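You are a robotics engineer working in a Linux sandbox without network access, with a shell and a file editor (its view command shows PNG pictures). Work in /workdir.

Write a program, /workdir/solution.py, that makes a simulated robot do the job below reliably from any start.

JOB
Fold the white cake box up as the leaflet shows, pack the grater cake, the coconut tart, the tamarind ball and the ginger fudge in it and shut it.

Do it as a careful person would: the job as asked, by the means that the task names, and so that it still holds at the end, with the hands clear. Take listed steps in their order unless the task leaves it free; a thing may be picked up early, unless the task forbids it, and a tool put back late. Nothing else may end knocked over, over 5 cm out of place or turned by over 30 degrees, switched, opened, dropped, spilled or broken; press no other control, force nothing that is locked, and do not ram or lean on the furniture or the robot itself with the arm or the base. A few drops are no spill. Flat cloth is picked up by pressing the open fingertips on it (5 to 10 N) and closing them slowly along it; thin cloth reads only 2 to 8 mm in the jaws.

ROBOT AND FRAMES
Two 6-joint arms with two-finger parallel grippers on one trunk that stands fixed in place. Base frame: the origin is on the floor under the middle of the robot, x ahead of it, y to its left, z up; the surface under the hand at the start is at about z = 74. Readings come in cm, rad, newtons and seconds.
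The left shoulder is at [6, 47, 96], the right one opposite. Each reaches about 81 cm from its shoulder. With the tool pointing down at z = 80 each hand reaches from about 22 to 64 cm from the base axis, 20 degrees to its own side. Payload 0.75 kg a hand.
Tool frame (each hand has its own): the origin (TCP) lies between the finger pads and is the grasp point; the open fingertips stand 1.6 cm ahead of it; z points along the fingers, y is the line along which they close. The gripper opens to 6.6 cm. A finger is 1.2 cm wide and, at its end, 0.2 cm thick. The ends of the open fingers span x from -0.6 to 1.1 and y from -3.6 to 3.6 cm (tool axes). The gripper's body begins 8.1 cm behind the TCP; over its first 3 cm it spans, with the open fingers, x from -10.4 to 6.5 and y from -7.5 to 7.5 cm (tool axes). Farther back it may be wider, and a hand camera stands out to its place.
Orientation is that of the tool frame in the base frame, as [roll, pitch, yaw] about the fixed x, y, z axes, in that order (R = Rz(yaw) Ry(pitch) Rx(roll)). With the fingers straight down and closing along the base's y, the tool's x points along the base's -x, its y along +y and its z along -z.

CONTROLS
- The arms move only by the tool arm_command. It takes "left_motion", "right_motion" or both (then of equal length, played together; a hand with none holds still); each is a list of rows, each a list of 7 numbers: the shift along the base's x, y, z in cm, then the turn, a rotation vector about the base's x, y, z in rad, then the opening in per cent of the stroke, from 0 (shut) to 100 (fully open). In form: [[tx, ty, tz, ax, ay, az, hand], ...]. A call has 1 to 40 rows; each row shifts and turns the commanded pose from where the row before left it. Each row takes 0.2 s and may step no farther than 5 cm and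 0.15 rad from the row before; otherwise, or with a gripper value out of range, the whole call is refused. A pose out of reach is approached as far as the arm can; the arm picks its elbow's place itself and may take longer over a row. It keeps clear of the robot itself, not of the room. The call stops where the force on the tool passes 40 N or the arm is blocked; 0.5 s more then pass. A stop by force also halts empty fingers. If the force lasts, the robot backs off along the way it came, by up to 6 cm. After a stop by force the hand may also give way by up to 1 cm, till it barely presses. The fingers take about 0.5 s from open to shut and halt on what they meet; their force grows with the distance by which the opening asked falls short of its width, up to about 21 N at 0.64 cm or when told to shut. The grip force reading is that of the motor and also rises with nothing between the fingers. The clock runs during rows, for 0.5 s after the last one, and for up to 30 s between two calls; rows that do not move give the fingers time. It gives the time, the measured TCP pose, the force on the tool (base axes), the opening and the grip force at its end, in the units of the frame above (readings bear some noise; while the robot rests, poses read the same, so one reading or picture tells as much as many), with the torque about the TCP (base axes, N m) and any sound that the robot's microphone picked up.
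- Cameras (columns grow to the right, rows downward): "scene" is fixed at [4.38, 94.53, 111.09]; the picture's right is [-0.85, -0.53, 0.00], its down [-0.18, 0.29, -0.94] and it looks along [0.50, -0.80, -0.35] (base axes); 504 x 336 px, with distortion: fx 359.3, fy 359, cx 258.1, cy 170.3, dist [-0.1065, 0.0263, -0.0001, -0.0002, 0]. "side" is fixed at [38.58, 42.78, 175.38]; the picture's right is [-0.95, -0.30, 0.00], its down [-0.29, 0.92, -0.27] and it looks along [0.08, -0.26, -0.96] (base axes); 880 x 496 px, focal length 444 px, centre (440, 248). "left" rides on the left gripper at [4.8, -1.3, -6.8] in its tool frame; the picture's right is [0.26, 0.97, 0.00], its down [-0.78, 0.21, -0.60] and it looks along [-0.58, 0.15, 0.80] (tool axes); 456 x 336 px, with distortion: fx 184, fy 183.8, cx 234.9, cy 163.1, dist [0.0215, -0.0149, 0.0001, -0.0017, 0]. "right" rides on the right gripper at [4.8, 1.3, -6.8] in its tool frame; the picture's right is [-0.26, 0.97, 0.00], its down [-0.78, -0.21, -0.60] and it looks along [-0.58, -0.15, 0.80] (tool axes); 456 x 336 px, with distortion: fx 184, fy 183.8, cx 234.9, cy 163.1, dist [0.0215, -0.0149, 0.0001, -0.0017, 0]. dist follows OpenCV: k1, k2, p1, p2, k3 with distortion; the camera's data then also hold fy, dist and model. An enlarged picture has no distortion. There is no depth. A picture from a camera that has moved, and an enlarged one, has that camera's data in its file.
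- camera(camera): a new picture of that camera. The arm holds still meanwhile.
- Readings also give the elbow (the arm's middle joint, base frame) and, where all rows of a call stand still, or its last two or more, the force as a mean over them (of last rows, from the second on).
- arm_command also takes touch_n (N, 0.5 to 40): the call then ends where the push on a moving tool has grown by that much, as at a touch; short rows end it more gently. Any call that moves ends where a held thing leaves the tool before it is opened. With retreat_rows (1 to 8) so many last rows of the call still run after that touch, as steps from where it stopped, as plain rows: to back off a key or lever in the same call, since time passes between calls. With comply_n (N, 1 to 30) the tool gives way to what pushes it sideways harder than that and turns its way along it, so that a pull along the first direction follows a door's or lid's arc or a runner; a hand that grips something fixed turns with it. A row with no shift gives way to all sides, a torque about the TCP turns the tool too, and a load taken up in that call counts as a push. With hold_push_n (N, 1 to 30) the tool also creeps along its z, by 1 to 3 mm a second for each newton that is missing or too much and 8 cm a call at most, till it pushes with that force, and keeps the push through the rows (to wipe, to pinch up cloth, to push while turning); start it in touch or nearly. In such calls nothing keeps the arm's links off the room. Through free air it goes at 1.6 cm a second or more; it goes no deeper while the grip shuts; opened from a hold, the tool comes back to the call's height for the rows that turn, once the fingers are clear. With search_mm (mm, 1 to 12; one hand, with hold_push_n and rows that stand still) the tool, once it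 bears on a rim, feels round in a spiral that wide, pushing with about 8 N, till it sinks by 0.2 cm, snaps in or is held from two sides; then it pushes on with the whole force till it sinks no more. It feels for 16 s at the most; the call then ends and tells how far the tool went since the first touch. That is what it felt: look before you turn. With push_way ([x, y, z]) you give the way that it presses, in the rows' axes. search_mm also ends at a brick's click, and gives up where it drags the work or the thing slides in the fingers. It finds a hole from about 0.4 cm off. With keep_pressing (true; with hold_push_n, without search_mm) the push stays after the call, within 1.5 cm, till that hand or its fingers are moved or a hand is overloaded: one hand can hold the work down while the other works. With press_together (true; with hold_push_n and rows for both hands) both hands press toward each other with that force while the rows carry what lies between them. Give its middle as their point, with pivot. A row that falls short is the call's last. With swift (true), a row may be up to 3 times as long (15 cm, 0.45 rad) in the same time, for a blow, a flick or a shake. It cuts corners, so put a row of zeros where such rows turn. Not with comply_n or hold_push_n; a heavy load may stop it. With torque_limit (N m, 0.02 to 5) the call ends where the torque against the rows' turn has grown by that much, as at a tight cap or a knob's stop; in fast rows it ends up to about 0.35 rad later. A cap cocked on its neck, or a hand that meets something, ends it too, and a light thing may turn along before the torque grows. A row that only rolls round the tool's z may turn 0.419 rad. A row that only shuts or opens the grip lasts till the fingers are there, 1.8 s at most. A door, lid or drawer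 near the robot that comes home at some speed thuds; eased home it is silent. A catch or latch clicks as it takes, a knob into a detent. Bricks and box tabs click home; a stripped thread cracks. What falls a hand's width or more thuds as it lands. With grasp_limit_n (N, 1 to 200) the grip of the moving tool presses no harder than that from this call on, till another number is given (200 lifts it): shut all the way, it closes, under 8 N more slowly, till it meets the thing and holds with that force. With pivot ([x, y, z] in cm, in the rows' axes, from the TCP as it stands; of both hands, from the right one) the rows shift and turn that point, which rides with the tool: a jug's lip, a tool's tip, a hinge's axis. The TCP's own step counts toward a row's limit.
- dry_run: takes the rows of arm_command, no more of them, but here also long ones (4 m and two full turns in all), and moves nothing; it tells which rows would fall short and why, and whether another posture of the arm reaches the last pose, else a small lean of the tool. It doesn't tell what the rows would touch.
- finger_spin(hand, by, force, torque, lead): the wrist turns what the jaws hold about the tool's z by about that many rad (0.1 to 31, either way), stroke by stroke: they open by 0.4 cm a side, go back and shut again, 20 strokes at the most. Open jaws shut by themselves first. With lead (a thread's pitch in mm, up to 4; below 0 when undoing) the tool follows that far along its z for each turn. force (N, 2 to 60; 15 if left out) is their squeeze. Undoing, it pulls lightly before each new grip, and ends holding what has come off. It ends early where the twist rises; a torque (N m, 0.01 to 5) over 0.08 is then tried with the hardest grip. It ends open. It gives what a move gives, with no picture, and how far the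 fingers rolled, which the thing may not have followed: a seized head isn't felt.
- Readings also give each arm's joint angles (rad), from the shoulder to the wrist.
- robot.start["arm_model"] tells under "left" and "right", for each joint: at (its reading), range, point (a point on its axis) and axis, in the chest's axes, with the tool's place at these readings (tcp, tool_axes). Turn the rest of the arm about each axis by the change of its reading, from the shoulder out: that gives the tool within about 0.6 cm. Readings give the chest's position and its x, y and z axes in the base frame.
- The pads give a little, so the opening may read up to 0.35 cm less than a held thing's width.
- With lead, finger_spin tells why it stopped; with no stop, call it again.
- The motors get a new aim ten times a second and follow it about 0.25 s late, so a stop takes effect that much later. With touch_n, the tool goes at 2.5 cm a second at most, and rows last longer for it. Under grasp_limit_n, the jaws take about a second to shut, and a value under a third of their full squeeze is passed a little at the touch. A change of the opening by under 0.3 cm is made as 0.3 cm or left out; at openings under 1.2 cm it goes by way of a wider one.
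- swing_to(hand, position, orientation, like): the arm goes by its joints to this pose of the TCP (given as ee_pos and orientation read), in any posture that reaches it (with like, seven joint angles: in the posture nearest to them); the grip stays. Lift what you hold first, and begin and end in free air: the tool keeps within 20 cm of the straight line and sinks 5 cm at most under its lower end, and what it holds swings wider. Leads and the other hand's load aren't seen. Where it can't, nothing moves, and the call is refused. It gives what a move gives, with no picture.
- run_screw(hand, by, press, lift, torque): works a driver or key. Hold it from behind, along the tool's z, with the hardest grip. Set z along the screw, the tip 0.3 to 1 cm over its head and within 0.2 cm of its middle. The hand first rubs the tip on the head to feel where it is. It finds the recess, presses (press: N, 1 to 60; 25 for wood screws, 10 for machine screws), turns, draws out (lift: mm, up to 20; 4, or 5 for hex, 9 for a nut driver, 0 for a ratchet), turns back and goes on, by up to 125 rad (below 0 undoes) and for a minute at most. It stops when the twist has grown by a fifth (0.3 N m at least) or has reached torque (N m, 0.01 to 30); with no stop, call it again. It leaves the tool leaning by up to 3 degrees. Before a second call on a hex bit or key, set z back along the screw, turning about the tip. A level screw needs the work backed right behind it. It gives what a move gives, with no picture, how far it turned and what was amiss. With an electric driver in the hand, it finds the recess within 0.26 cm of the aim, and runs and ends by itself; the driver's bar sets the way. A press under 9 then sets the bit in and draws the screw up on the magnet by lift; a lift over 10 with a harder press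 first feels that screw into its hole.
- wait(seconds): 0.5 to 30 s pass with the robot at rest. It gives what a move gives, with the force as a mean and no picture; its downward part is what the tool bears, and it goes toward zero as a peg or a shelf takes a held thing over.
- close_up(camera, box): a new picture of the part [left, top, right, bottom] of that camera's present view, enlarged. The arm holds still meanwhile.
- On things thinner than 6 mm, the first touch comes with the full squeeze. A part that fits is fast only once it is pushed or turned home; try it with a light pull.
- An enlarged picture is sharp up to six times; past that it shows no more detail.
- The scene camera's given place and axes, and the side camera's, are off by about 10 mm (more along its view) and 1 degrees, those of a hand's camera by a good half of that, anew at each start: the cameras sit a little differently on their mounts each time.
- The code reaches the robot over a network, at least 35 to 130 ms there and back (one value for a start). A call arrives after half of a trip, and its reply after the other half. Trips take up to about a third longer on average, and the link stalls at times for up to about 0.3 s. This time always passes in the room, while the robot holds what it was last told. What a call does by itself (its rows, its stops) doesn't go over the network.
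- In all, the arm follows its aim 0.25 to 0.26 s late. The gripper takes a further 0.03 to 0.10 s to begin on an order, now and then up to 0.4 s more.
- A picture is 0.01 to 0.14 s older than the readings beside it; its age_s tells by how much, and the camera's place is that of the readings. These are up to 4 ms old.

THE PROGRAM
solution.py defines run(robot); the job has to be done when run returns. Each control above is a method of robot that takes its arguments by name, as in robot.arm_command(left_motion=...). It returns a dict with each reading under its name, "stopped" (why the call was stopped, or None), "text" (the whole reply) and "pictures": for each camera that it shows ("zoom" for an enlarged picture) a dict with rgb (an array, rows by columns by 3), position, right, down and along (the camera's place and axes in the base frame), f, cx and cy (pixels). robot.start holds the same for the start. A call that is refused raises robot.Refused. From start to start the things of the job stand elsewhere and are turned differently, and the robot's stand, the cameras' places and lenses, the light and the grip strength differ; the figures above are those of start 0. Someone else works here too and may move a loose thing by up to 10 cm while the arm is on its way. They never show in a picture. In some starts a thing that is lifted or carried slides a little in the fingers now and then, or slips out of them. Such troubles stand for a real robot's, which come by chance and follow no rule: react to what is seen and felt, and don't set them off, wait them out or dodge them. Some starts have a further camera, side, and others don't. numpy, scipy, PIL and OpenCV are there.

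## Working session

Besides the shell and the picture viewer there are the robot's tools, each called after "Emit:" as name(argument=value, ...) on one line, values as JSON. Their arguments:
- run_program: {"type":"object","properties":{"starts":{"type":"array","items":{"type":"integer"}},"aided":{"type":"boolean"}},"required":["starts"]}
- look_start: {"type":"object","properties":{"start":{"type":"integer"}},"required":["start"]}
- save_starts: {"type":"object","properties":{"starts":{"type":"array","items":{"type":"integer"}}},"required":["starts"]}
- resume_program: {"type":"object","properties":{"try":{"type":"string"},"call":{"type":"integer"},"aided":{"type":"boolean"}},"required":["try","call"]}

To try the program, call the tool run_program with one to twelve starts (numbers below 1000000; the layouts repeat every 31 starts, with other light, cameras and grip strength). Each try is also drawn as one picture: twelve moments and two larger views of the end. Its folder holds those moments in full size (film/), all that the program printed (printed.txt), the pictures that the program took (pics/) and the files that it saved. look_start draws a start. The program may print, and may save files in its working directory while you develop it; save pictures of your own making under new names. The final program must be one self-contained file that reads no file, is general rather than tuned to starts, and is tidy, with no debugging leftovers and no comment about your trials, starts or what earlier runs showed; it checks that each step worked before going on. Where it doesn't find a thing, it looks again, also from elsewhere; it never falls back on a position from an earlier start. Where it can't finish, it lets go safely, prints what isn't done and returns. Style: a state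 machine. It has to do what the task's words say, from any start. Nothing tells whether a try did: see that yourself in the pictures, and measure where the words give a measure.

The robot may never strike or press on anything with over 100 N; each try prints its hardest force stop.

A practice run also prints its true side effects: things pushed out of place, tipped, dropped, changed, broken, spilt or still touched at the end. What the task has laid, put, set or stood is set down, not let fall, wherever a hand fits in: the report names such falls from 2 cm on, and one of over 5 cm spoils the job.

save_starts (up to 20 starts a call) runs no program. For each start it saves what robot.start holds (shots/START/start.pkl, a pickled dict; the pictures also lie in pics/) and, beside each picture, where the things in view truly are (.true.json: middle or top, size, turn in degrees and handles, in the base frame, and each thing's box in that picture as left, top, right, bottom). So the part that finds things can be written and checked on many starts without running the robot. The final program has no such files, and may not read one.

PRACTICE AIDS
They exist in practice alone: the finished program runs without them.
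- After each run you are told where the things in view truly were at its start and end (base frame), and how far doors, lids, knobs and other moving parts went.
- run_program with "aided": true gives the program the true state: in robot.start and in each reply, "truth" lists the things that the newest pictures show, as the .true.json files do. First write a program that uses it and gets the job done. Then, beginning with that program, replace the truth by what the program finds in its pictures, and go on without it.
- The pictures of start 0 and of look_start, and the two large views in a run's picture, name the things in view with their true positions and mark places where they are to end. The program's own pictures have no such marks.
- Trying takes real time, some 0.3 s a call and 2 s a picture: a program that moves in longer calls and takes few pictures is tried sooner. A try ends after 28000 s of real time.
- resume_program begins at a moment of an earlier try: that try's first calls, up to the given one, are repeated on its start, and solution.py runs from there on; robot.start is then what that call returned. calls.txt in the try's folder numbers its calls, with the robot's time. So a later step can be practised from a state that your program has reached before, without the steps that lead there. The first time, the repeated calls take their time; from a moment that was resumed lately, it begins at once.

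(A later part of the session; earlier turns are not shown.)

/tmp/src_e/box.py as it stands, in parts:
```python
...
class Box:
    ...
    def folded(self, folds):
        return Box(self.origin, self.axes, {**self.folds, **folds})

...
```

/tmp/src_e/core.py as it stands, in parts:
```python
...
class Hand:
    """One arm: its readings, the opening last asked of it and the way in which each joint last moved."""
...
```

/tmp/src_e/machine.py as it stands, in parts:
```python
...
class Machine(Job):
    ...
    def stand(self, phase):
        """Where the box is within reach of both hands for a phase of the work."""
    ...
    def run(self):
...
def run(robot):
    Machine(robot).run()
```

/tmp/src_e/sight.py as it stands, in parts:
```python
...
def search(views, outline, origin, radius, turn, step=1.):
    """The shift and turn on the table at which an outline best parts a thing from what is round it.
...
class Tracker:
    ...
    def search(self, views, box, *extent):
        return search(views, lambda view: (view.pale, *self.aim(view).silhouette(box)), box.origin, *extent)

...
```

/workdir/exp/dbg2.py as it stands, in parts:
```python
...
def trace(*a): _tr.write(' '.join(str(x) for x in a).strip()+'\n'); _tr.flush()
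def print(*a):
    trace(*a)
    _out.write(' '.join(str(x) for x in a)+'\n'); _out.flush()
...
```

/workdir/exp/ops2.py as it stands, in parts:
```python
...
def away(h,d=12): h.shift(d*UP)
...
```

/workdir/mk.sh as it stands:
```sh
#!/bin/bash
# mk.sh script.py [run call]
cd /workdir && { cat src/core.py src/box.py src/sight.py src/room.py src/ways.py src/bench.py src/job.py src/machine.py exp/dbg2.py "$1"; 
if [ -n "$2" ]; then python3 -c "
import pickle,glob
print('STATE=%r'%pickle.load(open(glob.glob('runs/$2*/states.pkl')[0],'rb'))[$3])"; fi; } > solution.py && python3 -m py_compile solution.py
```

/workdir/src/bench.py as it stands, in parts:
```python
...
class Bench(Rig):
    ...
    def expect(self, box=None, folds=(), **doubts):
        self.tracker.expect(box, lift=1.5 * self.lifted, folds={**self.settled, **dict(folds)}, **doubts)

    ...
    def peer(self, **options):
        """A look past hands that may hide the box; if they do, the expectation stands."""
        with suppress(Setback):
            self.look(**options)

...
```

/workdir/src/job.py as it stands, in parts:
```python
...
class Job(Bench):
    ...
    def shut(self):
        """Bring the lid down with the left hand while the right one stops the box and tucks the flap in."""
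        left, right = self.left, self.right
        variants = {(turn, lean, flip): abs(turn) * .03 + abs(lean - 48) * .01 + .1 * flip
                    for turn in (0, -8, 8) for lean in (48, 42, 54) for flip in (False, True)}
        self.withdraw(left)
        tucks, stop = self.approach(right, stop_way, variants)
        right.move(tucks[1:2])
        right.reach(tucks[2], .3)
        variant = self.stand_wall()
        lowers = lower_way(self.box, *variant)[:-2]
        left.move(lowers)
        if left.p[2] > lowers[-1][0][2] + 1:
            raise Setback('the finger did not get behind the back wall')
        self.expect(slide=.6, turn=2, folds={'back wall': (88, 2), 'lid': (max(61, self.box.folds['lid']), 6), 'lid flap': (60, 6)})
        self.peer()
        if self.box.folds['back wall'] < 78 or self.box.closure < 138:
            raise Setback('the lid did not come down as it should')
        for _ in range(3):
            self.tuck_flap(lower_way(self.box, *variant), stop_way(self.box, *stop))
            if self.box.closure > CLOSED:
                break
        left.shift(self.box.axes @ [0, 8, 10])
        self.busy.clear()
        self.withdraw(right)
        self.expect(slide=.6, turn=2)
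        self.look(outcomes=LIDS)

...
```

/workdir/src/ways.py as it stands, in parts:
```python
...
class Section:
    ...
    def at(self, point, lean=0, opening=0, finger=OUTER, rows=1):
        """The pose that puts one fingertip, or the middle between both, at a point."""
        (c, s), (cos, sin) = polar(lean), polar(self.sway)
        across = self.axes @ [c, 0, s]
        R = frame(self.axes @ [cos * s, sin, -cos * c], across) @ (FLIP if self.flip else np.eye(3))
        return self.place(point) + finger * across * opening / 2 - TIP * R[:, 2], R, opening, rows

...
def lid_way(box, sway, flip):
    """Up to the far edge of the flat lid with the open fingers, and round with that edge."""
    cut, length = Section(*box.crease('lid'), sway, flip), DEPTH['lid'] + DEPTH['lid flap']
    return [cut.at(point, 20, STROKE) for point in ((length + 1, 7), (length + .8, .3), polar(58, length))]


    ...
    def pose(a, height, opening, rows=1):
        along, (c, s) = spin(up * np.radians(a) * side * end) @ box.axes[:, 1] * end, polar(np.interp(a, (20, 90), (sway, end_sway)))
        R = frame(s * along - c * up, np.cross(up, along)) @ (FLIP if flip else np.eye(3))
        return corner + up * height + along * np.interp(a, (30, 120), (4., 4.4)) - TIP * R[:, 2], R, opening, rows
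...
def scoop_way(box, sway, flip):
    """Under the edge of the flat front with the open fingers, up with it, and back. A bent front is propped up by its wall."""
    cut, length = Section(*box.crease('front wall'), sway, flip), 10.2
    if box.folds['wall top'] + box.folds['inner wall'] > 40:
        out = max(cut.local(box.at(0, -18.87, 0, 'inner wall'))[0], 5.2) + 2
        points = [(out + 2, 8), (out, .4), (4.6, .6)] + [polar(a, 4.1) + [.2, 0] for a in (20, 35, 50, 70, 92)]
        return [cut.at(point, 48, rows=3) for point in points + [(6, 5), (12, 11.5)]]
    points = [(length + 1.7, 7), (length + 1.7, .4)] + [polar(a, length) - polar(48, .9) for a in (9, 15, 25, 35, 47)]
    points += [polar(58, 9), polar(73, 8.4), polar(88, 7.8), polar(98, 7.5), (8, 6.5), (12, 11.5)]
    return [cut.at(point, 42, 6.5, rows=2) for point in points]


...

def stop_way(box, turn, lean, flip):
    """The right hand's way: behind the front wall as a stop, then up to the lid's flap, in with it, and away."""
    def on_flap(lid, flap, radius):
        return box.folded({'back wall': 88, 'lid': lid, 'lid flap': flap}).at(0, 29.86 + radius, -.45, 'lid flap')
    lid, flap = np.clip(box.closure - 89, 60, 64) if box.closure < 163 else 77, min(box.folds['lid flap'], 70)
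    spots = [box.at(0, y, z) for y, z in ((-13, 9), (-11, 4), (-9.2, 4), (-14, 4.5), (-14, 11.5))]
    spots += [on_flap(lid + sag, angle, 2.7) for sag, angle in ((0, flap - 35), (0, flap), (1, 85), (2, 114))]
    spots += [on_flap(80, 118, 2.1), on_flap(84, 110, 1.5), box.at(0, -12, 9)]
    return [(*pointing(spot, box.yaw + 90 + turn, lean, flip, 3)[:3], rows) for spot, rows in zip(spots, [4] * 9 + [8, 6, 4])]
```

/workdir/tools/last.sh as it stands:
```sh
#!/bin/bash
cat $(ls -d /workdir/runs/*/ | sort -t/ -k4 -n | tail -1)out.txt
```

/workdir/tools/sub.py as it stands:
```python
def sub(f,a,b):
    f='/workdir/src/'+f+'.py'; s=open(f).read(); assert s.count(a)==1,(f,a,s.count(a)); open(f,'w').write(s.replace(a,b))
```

```bash
cd /workdir && awk '/^708 0.88/{p=1} p' runs/230_start2027/trace.txt | grep -E 'lid=|flap=|16r r|14r|shut t|32r' | head -24 | cut -c1-105; for r in 227 229 230; do for f in runs/${r}_*/out.txt; do awk '/ shut t/{p=1} /move_tray/{p=0} p' $f | grep -o ' lid=[0-9]*/[0-9?]*' | head -4 | tr -d '\n'; echo -n ' |'; done; done | sed 's/lid=//g'
```

```text
708 0.88 1.2s (41.0 14.1 -13) d[ 0.3 -0.2  0. ] -1 bwall=80/81 lid=61/60 Rwing=108/?
709 32r l w6.58 (0.2 3.8 7.8) (0.3 9.2 4.0) F -7 2 4
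713 0.77 2.2s (41.0 13.8 -13) d[ 0.3 -0.5  0. ] -1 bwall=87/86 lid=74/70
715 16r r w2.94 (-1.6 -6.7 9.6) (1.4 -6.6 9.6) F -5 -14 5 | l (0.3 6.7 5.9) -4 1 3
716 14r l w6.60 (0.2 4.0 6.8) (0.2 9.4 3.0) F -6 8 22
716 14r r w2.96 (-1.4 -7.4 6.6) (1.6 -7.5 6.6) F 2 0 8 | l (0.2 6.7 4.9) -6 8 22
722 0.67 2.1s (41.0 13.9 -12) d[ 0.2 -0.7  0. ] -0 lid=92/88 flap=85/30
727 0.93 4.0s (40.8 15.0 -13) d[ 0.2 -0.1  0.1] -1 bwall=52/52 lid=56/54 flap=47/47 Rwing=112/102
727 shut t1094
748 0.89 1.1s (40.9 15.3 -13) d[ 0.3 -0.1  0. ] 0 bwall=79/80 lid=64/60 Rwing=120/?
749 32r l w6.58 (0.3 3.8 7.7) (0.3 9.2 3.9) F -7 2 4
753 0.74 2.2s (40.9 15.1 -13) d[ 0.3 -0.3  0. ] 0 bwall=85/86 lid=74/71
755 16r r w2.99 (-1.3 -6.7 9.6) (1.6 -6.7 9.6) F -6 -16 5 | l (0.4 6.6 5.8) -6 2 4
756 14r l w6.60 (0.1 4.0 6.8) (0.1 9.4 3.0) F -5 8 23
756 14r r w2.99 (-1.3 -7.1 7.4) (1.7 -7.1 7.4) F 1 -2 9 | l (0.1 6.7 4.9) -5 8 23
762 0.70 2.0s (41.0 15.3 -13) d[ 0.2 -0.6  0. ] -1 lid=92/89 flap=85/28 Rwing=124/?
767 0.91 3.8s (40.9 16.2 -13) d[ 0.3 -0.2  0. ] -1 bwall=53/53 lid=55/55 flap=49/47 Rwing=128/102
772 0.49 0.7s (42.6 16.8 -19) d[ 0.3 -0.   0.1] -0 bwall=51/43 flap=48/61 Rwing=128/?
776 0.67 0.7s (42.6 16.8 -20) d[ 0.3 -0.   0.1] -1 flap=47/61
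784 0.84 0.3s (40.8 13.5 -12) d[ 0.2 -0.   0.1] -0 flap=50/61
784 shut t1181
790 0.90 0.3s (40.8 13.5 -12) d[ 0.2 -0.   0.1] -0 flap=53/61 Rwing=137/?
798 0.88 0.3s (40.9 13.7 -12) d[ 0.3 -0.   0.1] -0 flap=54/? Rwing=142/?
807 32r l w6.55 (0.1 3.9 7.6) (0.1 9.2 3.9) F -10 3 5
 29/33 66/59 93/94 | 30/30 67/65 94/95 | 29/27 67/64 94/93 | 28/29 63/58 94/94 | 29/27 62/60 95/95 | 28/30 58/59 94/94 | 21/23 57/58 86/90 52/54 | 35/36 62/59 93/92 | | 29/29 64/61 91/90 47/55 | 28/29 64/63 94/94 | 38/40 63/62 95/94 | 29/30 65/63 95/95 | 32/30 59/57 96/95 | 32/30 63/60 95/95 | 26/26 62/60 96/94 | 27/27 58/56 79/95 | 38/38 67/65 92/94 | 25/28 66/62 90/87 52/53 | 32/32 63/58 91/95 | 34/34 70/65 94/94 | 29/29 72/64 89/87 54/53 | 31/31 59/56 80/80 96/94 | 32/30 60/57 77/94 | 33/32 69/64 95/95 | 27/27 63/58 96/94 | 31/32 60/58 92/94 | 33/36 69/64 95/94 |
```

```bash
cd /workdir && python3 - <<'EOF'
import glob,re
for f in sorted(glob.glob('runs/227_*/trace.txt')+glob.glob('runs/229_*/trace.txt')+glob.glob('runs/230_*/trace.txt')):
    t=open(f).read(); m=re.search(r'\n\d+ shut t',t)
    if not m: continue
    bias=re.findall(r'bias \[(.*?)\] \[(.*?)\]',t[:m.start()])[-1]; t=t[m.end():]
    L=re.findall(r'\n\d+ [\d.]+ [\d.]+s \(\S+ (\S+) \S+\) d\[(.*?)\](.*)',t)[2:5]
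    r=re.search(r'14r r w\S+ \(\S+ (\S+) (\S+)\).*?F (.*?) \|',t)
    ye=[float(l[1].split()[1]) for l in L]; ty=[float(l[0])-e for l,e in zip(L,ye)]
    lb,rb=([float(x) for x in b.split()] for b in bias)
    print(f[5:8],f[14:18],'err',ye[:2],'moved %.1f'%(ty[1]-ty[0]),'out %.1f'%(rb[1]-ye[1]),'Lz',lb[2],'Rz',rb[2],r[1],r[2],*re.findall(r'(?:lid|flap)=\d+/(\d+)',L[2][2]))
EOF
sed -n '/    def expect/,/^    def /p' src/sight.py | head -24
```

```text
    def expect(self, box=None, slide=.3, turn=1., lift=0., bend=1., folds=()):
        """Tell how far the box may be from where it is thought to be; folds: name -> (angle, doubt), in degrees."""
        box = box or self.box
        self.box, tilt = box if lift else box.stood(*box.origin[:2], box.yaw), max(lift / 12, .006)
        self.loosen(self.POSE + np.array([0, 1, 5]), [slide, slide, np.radians(turn)], False)
        self.loosen(self.POSE + np.array([2, 3, 4]), [max(lift, .03), tilt, tilt], True)
        self.loosen(np.arange(self.FOLD + 1, self.SIZE), np.radians(bend), False)
        self.assume(dict(folds))

    def assume(self, folds):Traceback (most recent call last):
  File "<stdin>", line 10, in <module>
TypeError: 'NoneType' object is not subscriptable
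```

```bash
cd /workdir && cat > tools/tk.py <<'EOF'
import glob,re,sys
for f in sorted(sum((glob.glob('/workdir/runs/%s_*/trace.txt'%r) for r in sys.argv[1:]),[])):
    t=open(f).read(); m=re.search(r'\n\d+ shut t',t)
    if not m: continue
    bias=(re.findall(r'bias \[(.*?)\] \[(.*?)\]',t[:m.start()]) or [('0 0 0',)*2])[-1]; t=t[m.end():]
    L=re.findall(r'\n\d+ [\d.]+ [\d.]+s \(\S+ (\S+) \S+\) d\[(.*?)\](.*)',t)[2:5]
    try:
        ye=[float(l[1].split()[1]) for l in L]; ty=[float(l[0])-e for l,e in zip(L,ye)]
        lb,rb=([float(x) for x in b.split()] for b in bias)
        print(f[14:17],f.split('start')[1][:-10],'err',ye[:2],'mv %.1f'%(ty[1]-ty[0]),'out %.1f'%(rb[1]-ye[1]),'Lz',lb[2],'Rz',rb[2],*re.findall(r'(?:lid|flap)=\d+/(\d+)',L[2][2]))
    except Exception as e: print(f[14:28],'?')
EOF
python3 tools/tk.py 227 229 230 | sort -k9 -g | tail -16
```

```text
230 2043 err [0.4, -0.1] mv 0.0 out -0.2 Lz 0.4 Rz -0.3 95 85
227 3031 err [0.3, 0.2] mv 0.0 out -0.1 Lz 0.0 Rz -0.5 90 26
229 2019 err [0.3, 0.3] mv 0.0 out -0.1 Lz -0.5 Rz -0.2 95 85
229 2041 err [0.1, 0.1] mv 0.0 out -0.1 Lz 0.4 Rz -0.1 94 86
227 3020 err [0.1, 0.3] mv 0.0 out 0.1 Lz -0.2 Rz 0.0 94 85
229 2032 err [-0.5, -0.5] mv 0.0 out 0.1 Lz 0.2 Rz -0.1 94 86
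227 3007 err [0.1, 0.0] mv 0.1 out 0.2 Lz -0.2 Rz 0.3 94 86
227 3017 err [-0.1, -0.1] mv 0.0 out 0.2 Lz 0.1 Rz 0.2 95 85
230 3012 err [0.1, -0.1] mv 0.1 out 0.2 Lz 0.4 Rz -0.3 94 86
227 3012 err [-0.1, -0.1] mv 0.0 out 0.3 Lz 0.2 Rz 0.4 93 86
227 3016 err [-0.2, -0.3] mv 0.0 out 0.3 Lz -0.0 Rz 0.3 94 86
229 2016 err [-0.1, -0.1] mv 0.0 out 0.3 Lz 0.5 Rz 0.4 94 86
227 3023 err [-0.1, -0.1] mv 0.0 out 0.5 Lz -0.2 Rz -0.2 90 24
230 2032 err [-0.4, -0.4] mv 0.0 out 0.5 Lz -0.4 Rz -0.4 80 89
230 2027 err [-0.0, -0.5] mv 0.0 out 0.8 Lz 0.4 Rz 0.0 87 33
229 3030 err [-0.0, -0.5] mv -0.1 out 1.0 Lz 0.2 Rz -0.1 87 33
```

```bash
cd /workdir && python3 - <<'EOF'
exec(open('tools/sub.py').read())
sub('ways','(length + .8, .3)','(length + .8, .7)')
sub('ways','(length + 1.7, .4)','(length + 1.7, .7)')
sub('ways','(out, .4), (4.6, .6)','(out, .7), (4.6, .6)')
sub('ways','''def stop_way(box, turn, lean, flip):
    """The right hand's way: behind the front wall as a stop, then up to the lid's flap, in with it, and away."""
    def on_flap(lid, flap, radius):
        return box.folded({'back wall': 88, 'lid': lid, 'lid flap': flap}).at(0, 29.86 + radius, -.45, 'lid flap')
''','''def stop_way(box, turn, lean, flip, deeper=0.):
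    """The right hand's way: behind the front wall as a stop, then up to the lid's flap, in with it, and away."""
    def on_flap(lid, flap, radius):
        return box.folded({'back wall': 88, 'lid': lid, 'lid flap': flap}).at(0, 29.86 + radius + deeper, deeper - .45, 'lid flap')
''')
sub('ways','on_flap(80, 118, 2.1), on_flap(84, 110, 1.5)','on_flap(80, 121, 2.3), on_flap(84, 113, 1.7)')
sub('job','''        self.expect(slide=.6, turn=2, folds={'back wall': (88, 2), 'lid': (max(61, self.box.folds['lid']), 6), 'lid flap': (60, 6)})
        self.peer()
''','''        stand = self.box
        self.expect(folds={'back wall': (88, 2), 'lid': (max(61, self.box.folds['lid']), 6), 'lid flap': (60, 6)})
        self.peer()
        self.expect(stand.folded(self.box.folds))
''')
sub('job','stop_way(self.box, *stop))','''stop_way(self.box, *stop, .25 * ((self.tries['shut'] - 1) % 3)))''')
EOF
cat > exp/s4.py <<'EOF'
_pose=Hand.pose.fget
Hand.bias=np.zeros(3)
Hand.pose=property(lambda s:(lambda p,R:(p+s.bias,R))(*_pose(s)))
def script(j):
    j.left.bias=np.array(LB); j.right.bias=np.array(RB)
    j.until='move_tray'
    j.run()
LB=[0,0,.4]; RB=[0,.6,-.4]
EOF
./mk.sh exp/s4.py 221_start3017 626
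```

```text
(no output)
```

Emit:
resume_program(try="221_start3017", call=626, aided=true)

```text
start 3017: the program ran to its end; ended at 1119 s after 96 calls; force stops 0; side effects: sweet tray was pushed out of place; picture: runs/231_start3017/film.png
truly, at the start (base frame, cm): white cake box middle [47.7, 29.3, 74.1], turned 35.0 degrees; grater cake middle [43.5, 1.4, 75.5], turned -133.0 degrees; white cake box inside top [47.6, 29.5, 74.3], turned 35.0 degrees; coconut tart middle [37.7, -4.1, 75.4], turned -137.0 degrees; tamarind ball middle [49.3, -4.7, 75.7], turned -137.0 degrees; ginger fudge middle [43.5, -10.2, 75.4], turned -57.0 degrees; cooling tray middle [43.5, -4.4, 74.6], turned -137.0 degrees; white cake box left side middle [39.0, 23.2, 74.1], turned to 0.0 degrees (shut 90.0, open 0.0); white cake box left back ear middle [32.7, 32.3, 74.1], turned to 0.0 degrees (shut 90.0, open 0.0); white cake box left front ear middle [45.5, 14.0, 74.1], turned to -0.0 degrees (shut 90.0, open 0.0); white cake box back wall middle [41.3, 38.4, 74.1], turned to -0.0 degrees (shut 90.0, open 0.0); white cake box left lid wing middle [27.1, 41.8, 74.1], turned to 0.0 degrees (shut 90.0, open 0.0); white cake box front wall middle [54.1, 20.3, 74.1], turned to -0.0 degrees (shut 90.0, open 0.0); white cake box lid middle [35.2, 47.1, 74.1], turned to 0.0 degrees (shut 90.0, open 0.0); white cake box wall top middle [55.7, 18.0, 74.1], turned to -0.0 degrees (shut 90.0, open 0.0); white cake box inner wall middle [57.3, 15.7, 74.1], turned to 0.0 degrees (shut 90.0, open 0.0)
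truly, at the end (base frame, cm): white cake box middle [36.0, 20.7, 74.1], turned -12.0 degrees; grater cake middle [39.5, 22.4, 75.4], turned -102.0 degrees; white cake box inside top [36.0, 20.9, 74.3], turned -12.0 degrees; coconut tart middle [32.3, 18.5, 75.3], turned -109.0 degrees; tamarind ball middle [38.3, 17.1, 75.6], turned -110.0 degrees; ginger fudge middle [33.4, 24.2, 75.3], turned -102.0 degrees; white cake box back wall middle [37.9, 29.3, 76.6], turned to 87.6 degrees (shut 90.0, open 0.0); white cake box right back ear middle [43.1, 27.7, 76.6], turned to 89.4 degrees (shut 90.0, open 0.0); white cake box lid middle [36.1, 21.4, 78.7], turned to 94.7 degrees (shut 90.0, open 0.0); white cake box right lid wing middle [43.2, 19.6, 76.8], turned to 101.8 degrees (shut 90.0, open 0.0); white cake box left lid wing middle [28.9, 22.7, 76.8], turned to 101.4 degrees (shut 90.0, open 0.0); white cake box right side middle [44.0, 19.0, 76.6], turned to 89.7 degrees (shut 90.0, open 0.0); white cake box left side middle [28.0, 22.5, 76.6], turned to 89.7 degrees (shut 90.0, open 0.0); white cake box wall top middle [34.2, 12.5, 79.1], turned to 85.8 degrees (shut 90.0, open 0.0); white cake box lid flap middle [34.4, 13.4, 76.4], turned to 85.0 degrees (shut 90.0, open 0.0); white cake box inner wall middle [34.3, 12.9, 76.7], turned to 93.3 degrees (shut 90.0, open 0.0)
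truly, parts that move: white cake box left side turns from 90 (shut) to 0 (open) degrees: 0 at the start, 0 to 89.9 on the way, 89.7 at the end; white cake box left back ear turns from 90 (shut) to 0 (open) degrees: 0 at the start, 0 to 90.1 on the way, 89.4 at the end; white cake box left front ear turns from 90 (shut) to 0 (open) degrees: -0 at the start, -0 to 90 on the way, 89.6 at the end; white cake box back wall turns from 90 (shut) to 0 (open) degrees: -0 at the start, -0 to 90.5 on the way, 87.6 at the end; white cake box left lid wing turns from 90 (shut) to 0 (open) degrees: 0 at the start, 0 to 102.6 on the way, 101.4 at the end; white cake box front wall turns from 90 (shut) to 0 (open) degrees: -0 at the start, -0 to 90.4 on the way, 89.4 at the end; white cake box lid turns from 90 (shut) to 0 (open) degrees: 0 at the start, 0 to 94.7 on the way, 94.7 at the end; white cake box wall top turns from 90 (shut) to 0 (open) degrees: -0 at the start, -0 to 85.9 on the way, 85.8 at the end
```

```bash
cd /workdir; tools/last.sh | tail -n +6 | grep -E 'lid=|shut|flap=' | cut -c1-110
```

```text
   649 0.76 2.2s (35.9 19.6 -12) d[-0.1  0.1  0.1] 0 bwall=90/90 lid=28/27
   654 0.62 1.9s (35.7 18.6 -11) d[-0.2 -0.   0.1] 0 lid=67/59
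   663 0.66 1.7s (34.3 11.8 -12) d[-0.1 -0.2  0.1] -0 bwall=97/52 lid=78/30 flap=88/?
   668 0.87 3.4s (34.3 11.9 -12) d[-0.1 -0.1  0.1] 0 bwall=48/47 flap=68/61
681 shut t1054
   703 0.75 2.3s (35.9 19.9 -13) d[-0.1 -0.1  0. ] 0 bwall=90/90 lid=37/36
   708 0.64 2.0s (35.8 19.9 -12) d[-0.2  0.   0. ] 1 lid=66/64
   717 0.75 1.8s (36.0 20.1 -13) d[-0.1 -0.1  0.1] 0 lid=94/94 flap=85/85
```

```bash
cd /workdir; cat final.sh; ls; wc -l src/*; diff -r src /tmp/src_d | head -300
```

```text
#!/bin/bash
cd /workdir && cat src/head.py src/core.py src/box.py src/sight.py src/room.py src/ways.py src/bench.py src/job.py src/machine.py > solution.py && python3 -m py_compile solution.py
__pycache__
exp
final.sh
mk.sh
out.txt
pics
runs
shots
solution.py
src
start0
tools
trace.txt
view
   132 src/bench.py
    97 src/box.py
   300 src/core.py
     6 src/head.py
   542 src/job.py
   248 src/machine.py
   127 src/room.py
   354 src/sight.py
   226 src/ways.py
  2032 total
diff -r src/bench.py /tmp/src_d/bench.py
117,122d116
<     @staticmethod
<     def skim(hand, shift, rows):
<         """Feel for the table with the lower fingertip, and run it lightly along it under an edge."""
<         hand.press(3, 6)
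<         hand.push([(hand.p + shift, None, None, rows)], 1.5)
< 
diff -r src/core.py /tmp/src_d/core.py
2c2
< from collections import Counter, defaultdict
---
> from collections import Counter
diff -r src/job.py /tmp/src_d/job.py
24c24
<         self.done, self.tries, self.failures, self.lost = set(), Counter(), defaultdict(Counter), None
---
>         self.done, self.tries, self.lost = set(), Counter(), None
90c90,91
<         self.skim(left, cut.axes @ [2.3, 0, 0], 12)
---
>         left.press(3, 6)
>         left.push([(left.p + cut.axes @ [2.3, 0, 0], None, None, 12)], 1.5)
151,154c152
<         if lowest_tip(*poses[2][:3]) < TABLE + .6:
<             self.skim(left, (poses[2][0] - left.p) * [1, 1, 0], 6)
<         else:
<             left.reach(poses[2])
---
>         left.reach(poses[2])
266c264,265
<         self.skim(right, self.box.axes @ [0, 2.4, 0], 10)
---
>         right.press(3, 6)
>         right.push([(right.p + self.box.axes @ [0, 2.4, 0], None, None, 10)], 1.5)
374,379c373,374
<         lowers = lower_way(self.box, *variant)[:-2]
<         left.move(lowers)
<         if left.p[2] > lowers[-1][0][2] + 1:
<             raise Setback('the finger did not get behind the back wall')
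<         stand = self.box
<         self.expect(folds={'back wall': (88, 2), 'lid': (max(61, self.box.folds['lid']), 6), 'lid flap': (60, 6)})
---
>         left.move(lower_way(self.box, *variant)[:4])
>         self.expect(slide=.6, turn=2, folds={'back wall': (88, 2), 'lid': (max(61, self.box.folds['lid']), 6), 'lid flap': (60, 6)})
381d375
<         self.expect(stand.folded(self.box.folds))
385c379
<             self.tuck_flap(lower_way(self.box, *variant), stop_way(self.box, *stop, .25 * ((self.tries['shut'] - 1) % 3)))
---
>             self.tuck_flap(lower_way(self.box, *variant), stop_way(self.box, *stop))
399c393
<         self.move({left: lowers[-2:], right: tucks[9:11]})
---
>         self.move({left: lowers[4:], right: tucks[9:11]})
481,482c475
<         headings = {round(squared(name, self.sweets[name][1], heading), -1) for heading in range(-70, 171, 30)}
<         variants = {variant: cost(*variant) for variant in product(headings, (0, -12), (0, 10, 16, 21, 26), (False, True))}
---
>         variants = {variant: cost(*variant) for variant in product(range(-70, 171, 30), (0, -12), (0, 10, 16, 21, 26), (False, True))}
diff -r src/machine.py /tmp/src_d/machine.py
174c174
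<         if self.box.closure < CLOSED and self.tries['shut'] < 6:
---
>         if self.box.closure < CLOSED:
223d222
<         self.failed = self.failures[key]
240,244c239,245
<         goals = {'the box is not folded': 'back raised' in self.done, 'the sweets are not all packed': 'packed' in self.done,
<                  'the lid is not shut': 'packed' in self.done and self.box.closure >= CLOSED,
<                  'the tray is not back in its place': not self.tray_astray}
<         unmet = [text for text, met in goals.items() if not met]
<         print('Gave up: %s.' % ', '.join(unmet) if unmet else 'The box is folded, packed and shut.')
---
>         if step:
>             goals = {'the box is not folded': 'back raised' in self.done, 'the sweets are not all packed': 'packed' in self.done,
>                      'the lid is not shut': 'packed' in self.done and self.box.closure >= CLOSED,
>                      'the tray is not back in its place': not self.tray_astray}
>             print('Gave up at %s: %s.' % (step[0].__name__, ', '.join(text for text, met in goals.items() if not met)))
>         else:
>             print('The box is folded, packed and shut.')
diff -r src/ways.py /tmp/src_d/ways.py
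45,48d44
< def lowest_tip(p, R, opening):
<     return p[2] + TIP * R[2, 2] - abs(R[2, 1]) * opening / 2
< 
< 
75c71
<     return [cut.at(point, 20, STROKE) for point in ((length + 1, 7), (length + .8, .7), polar(58, length))]
---
>     return [cut.at(point, 20, STROKE) for point in ((length + 1, 7), (length + .8, .3), polar(58, length))]
142c138
<         points = [(out + 2, 8), (out, .7), (4.6, .6)] + [polar(a, 4.1) + [.2, 0] for a in (20, 35, 50, 70, 92)]
---
>         points = [(out + 2, 8), (out, .4), (4.6, .6)] + [polar(a, 4.1) + [.2, 0] for a in (20, 35, 50, 70, 92)]
144c140
<     points = [(length + 1.7, 7), (length + 1.7, .7)] + [polar(a, length) - polar(48, .9) for a in (9, 15, 25, 35, 47)]
---
>     points = [(length + 1.7, 7), (length + 1.7, .4)] + [polar(a, length) - polar(48, .9) for a in (9, 15, 25, 35, 47)]
181,185d176
< def squared(name, yaw, heading):
<     """The nearest heading at which the fingers meet a sweet's faces; a round one may be taken from any."""
<     return heading + wrapped(4 * (yaw - heading)) / 4 * (len(SWEETS[name][0]) == 8)
< 
< 
191,192c182,184
<     heading = squared(name, yaw, heading)
<     width = np.ptp(SWEETS[name][0] @ yawed(heading - yaw)[:, 1])
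---
>     solid = SWEETS[name][0]
>     heading += wrapped(4 * (yaw - heading)) / 4 * (len(solid) == 8)
>     width = np.ptp(solid @ yawed(heading - yaw)[:, 1])
208c200
<     """On from the standing wall: one finger bears down on the lid while the other steps over the hinge to stand behind the wall."""
---
>     """On from the standing wall: one finger bears down on the lid while the other stands behind the wall."""
211,215c203,206
<     def fork(lid, behind, lean, rows):
<         ahead = STROKE * polar(lean)[0] - behind
<         return cut.at((-ahead, 5.2 + ahead / np.tan(np.radians(lid))), lean, STROKE, INNER, rows)
<     way = [cut.at((-4.2, 8.3), lean, rows=4) for lean in (40, 20)] + [fork(53, 2.4, 16, rows) for rows in (8, 3)]
<     return way + [fork(lid, behind, 35, rows) for lid, behind, rows in ((53, 2.1, 4), (58, 1.3, 4), (64, .6, 5), (80, .6, 8), (87, .6, 6))]
---
>     def fork(lid, behind, rows):
>         ahead = STROKE * polar(35)[0] - behind
>         return cut.at((-ahead, 5.2 + ahead / np.tan(np.radians(lid))), 35, STROKE, INNER, rows)
>     return [cut.at((-4.2, 8.3), 40, rows=4), fork(53, 2.1, 8), fork(58, 1.3, 4), fork(64, .6, 5), fork(80, .6, 8), fork(87, .6, 6)]
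218c209
< def stop_way(box, turn, lean, flip, deeper=0.):
---
> def stop_way(box, turn, lean, flip):
221c212
<         return box.folded({'back wall': 88, 'lid': lid, 'lid flap': flap}).at(0, 29.86 + radius + deeper, deeper - .45, 'lid flap')
---
>         return box.folded({'back wall': 88, 'lid': lid, 'lid flap': flap}).at(0, 29.86 + radius, -.45, 'lid flap')
225c216
<     spots += [on_flap(80, 121, 2.3), on_flap(84, 113, 1.7), box.at(0, -12, 9)]
---
>     spots += [on_flap(80, 118, 2.1), on_flap(84, 110, 1.5), box.at(0, -12, 9)]
```

```bash
cd /workdir; cat exp/s4.py; cat mk.sh; sed -n 340,420p src/job.py; sed -n 200,226p src/ways.py
```

```text
_pose=Hand.pose.fget
Hand.bias=np.zeros(3)
Hand.pose=property(lambda s:(lambda p,R:(p+s.bias,R))(*_pose(s)))
def script(j):
    j.left.bias=np.array(LB); j.right.bias=np.array(RB)
    j.until='move_tray'
    j.run()
LB=[0,0,.4]; RB=[0,.6,-.4]
#!/bin/bash
# mk.sh script.py [run call]
cd /workdir && { cat src/core.py src/box.py src/sight.py src/room.py src/ways.py src/bench.py src/job.py src/machine.py exp/dbg2.py "$1"; 
if [ -n "$2" ]; then python3 -c "
import pickle,glob
print('STATE=%r'%pickle.load(open(glob.glob('runs/$2*/states.pkl')[0],'rb'))[$3])"; fi; } > solution.py && python3 -m py_compile solution.py
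        left = self.left

        def way(box, *variant):
            return wall_way(box, *variant) + lower_way(box, *variant)
        poses, variant = self.approach(left, way, swayed((0, -8, 8, -15, 15, -25, 25), .005))
        left.move(poses[1:2])
        left.reach(poses[2], .3)
        left.move(poses[3:10])
        self.busy.add(left)
        self.expect(slide=.6, turn=2, folds={'back wall': (87, 8), 'lid': (max(30, self.box.folds['lid']), 10)})
        self.peer()
        return variant

    def raise_back(self):
        self.hold_box()
        poses = wall_way(self.box, *self.stand_wall())
        if self.box.folds['back wall'] > 78:
            self.done.add('back raised')
        self.left.move(poses[-2:4:-1] + [above(poses[0], 3)])
        self.busy.clear()
        self.lift_off(self.right)
        self.expect(slide=.6, turn=2, folds={'back wall': (36, 4), 'lid': (10, 4)})
        self.look()

    def shut(self):
        """Bring the lid down with the left hand while the right one stops the box and tucks the flap in."""
        left, right = self.left, self.right
        variants = {(turn, lean, flip): abs(turn) * .03 + abs(lean - 48) * .01 + .1 * flip
                    for turn in (0, -8, 8) for lean in (48, 42, 54) for flip in (False, True)}
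        self.withdraw(left)
        tucks, stop = self.approach(right, stop_way, variants)
        right.move(tucks[1:2])
        right.reach(tucks[2], .3)
        variant = self.stand_wall()
        lowers = lower_way(self.box, *variant)[:-2]
        left.move(lowers)
        if left.p[2] > lowers[-1][0][2] + 1:
            raise Setback('the finger did not get behind the back wall')
        stand = self.box
        self.expect(folds={'back wall': (88, 2), 'lid': (max(61, self.box.folds['lid']), 6), 'lid flap': (60, 6)})
        self.peer()
        self.expect(stand.folded(self.box.folds))
        if self.box.folds['back wall'] < 78 or self.box.closure < 138:
            raise Setback('the lid did not come down as it should')
        for _ in range(3):
            self.tuck_flap(lower_way(self.box, *variant), stop_way(self.box, *stop, .25 * ((self.tries['shut'] - 1) % 3)))
            if self.box.closure > CLOSED:
                break
        left.shift(self.box.axes @ [0, 8, 10])
        self.busy.clear()
        self.withdraw(right)
        self.expect(slide=.6, turn=2)
        self.look(outcomes=LIDS)

    def tuck_flap(self, lowers, tucks):
        """Turn the flap of the half open lid in over the front wall, and press the lid home."""
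        left, right = self.left, self.right
        right.move(tucks[3:5])
        right.move(tucks[5:9])
        self.move({left: lowers[-2:], right: tucks[9:11]})
        right.move(tucks[11:])
        left.press(12, 12)
        self.expect(slide=.6, turn=2)
        self.peer(outcomes=(SHUT, AJAR))

    # ------------------------------------------------------------ tray and sweets

    def glance(self, view=None):
        """Note the sweets that the right hand's camera shows well; gives those and the picture."""
        view = view or self.photo('right')
        if not self.tray:
            self.room.find_table([view])
        found = find_sweets(view, self.room, TABLE + .35)
        self.sweets.update(found)
        return found, view

    def hover(self, spot, distance, jitter):
        right = self.right
        self.withdraw(self.left)
        spot = spot + np.r_[CHANCE.uniform(-jitter, jitter, 2), 0]
        self.watch(right, spot, distance,
    cut = Section(*box.crease('back wall'), sway, flip)
    low = np.clip(cut.local(box.crease('lid flap')[0])[1] - 1.6, .5, 3.5)
    points = [((26, 9), 46), ((25.5, low + 1.5), 46), ((23.3, low), 46), ((20, low), 46), ((19, 3.7), 50),
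              ((13, 9), 55), ((7.8, 9.3), 55), ((3.9, 8.5), 55), ((1.6, 7.4), 55), ((-1.8, 7.3), 47)]
    return [cut.at(point, lean, rows=3) for point, lean in points]


def lower_way(box, sway, flip):
    """On from the standing wall: one finger bears down on the lid while the other steps over the hinge to stand behind the wall."""
    cut = Section(*box.crease('back wall'), sway, flip)

    def fork(lid, behind, lean, rows):
        ahead = STROKE * polar(lean)[0] - behind
        return cut.at((-ahead, 5.2 + ahead / np.tan(np.radians(lid))), lean, STROKE, INNER, rows)
    way = [cut.at((-4.2, 8.3), lean, rows=4) for lean in (40, 20)] + [fork(53, 2.4, 16, rows) for rows in (8, 3)]
    return way + [fork(lid, behind, 35, rows) for lid, behind, rows in ((53, 2.1, 4), (58, 1.3, 4), (64, .6, 5), (80, .6, 8), (87, .6, 6))]


def stop_way(box, turn, lean, flip, deeper=0.):
    """The right hand's way: behind the front wall as a stop, then up to the lid's flap, in with it, and away."""
    def on_flap(lid, flap, radius):
        return box.folded({'back wall': 88, 'lid': lid, 'lid flap': flap}).at(0, 29.86 + radius + deeper, deeper - .45, 'lid flap')
    lid, flap = np.clip(box.closure - 89, 60, 64) if box.closure < 163 else 77, min(box.folds['lid flap'], 70)
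    spots = [box.at(0, y, z) for y, z in ((-13, 9), (-11, 4), (-9.2, 4), (-14, 4.5), (-14, 11.5))]
    spots += [on_flap(lid + sag, angle, 2.7) for sag, angle in ((0, flap - 35), (0, flap), (1, 85), (2, 114))]
    spots += [on_flap(80, 121, 2.3), on_flap(84, 113, 1.7), box.at(0, -12, 9)]
    return [(*pointing(spot, box.yaw + 90 + turn, lean, flip, 3)[:3], rows) for spot, rows in zip(spots, [4] * 9 + [8, 6, 4])]
```

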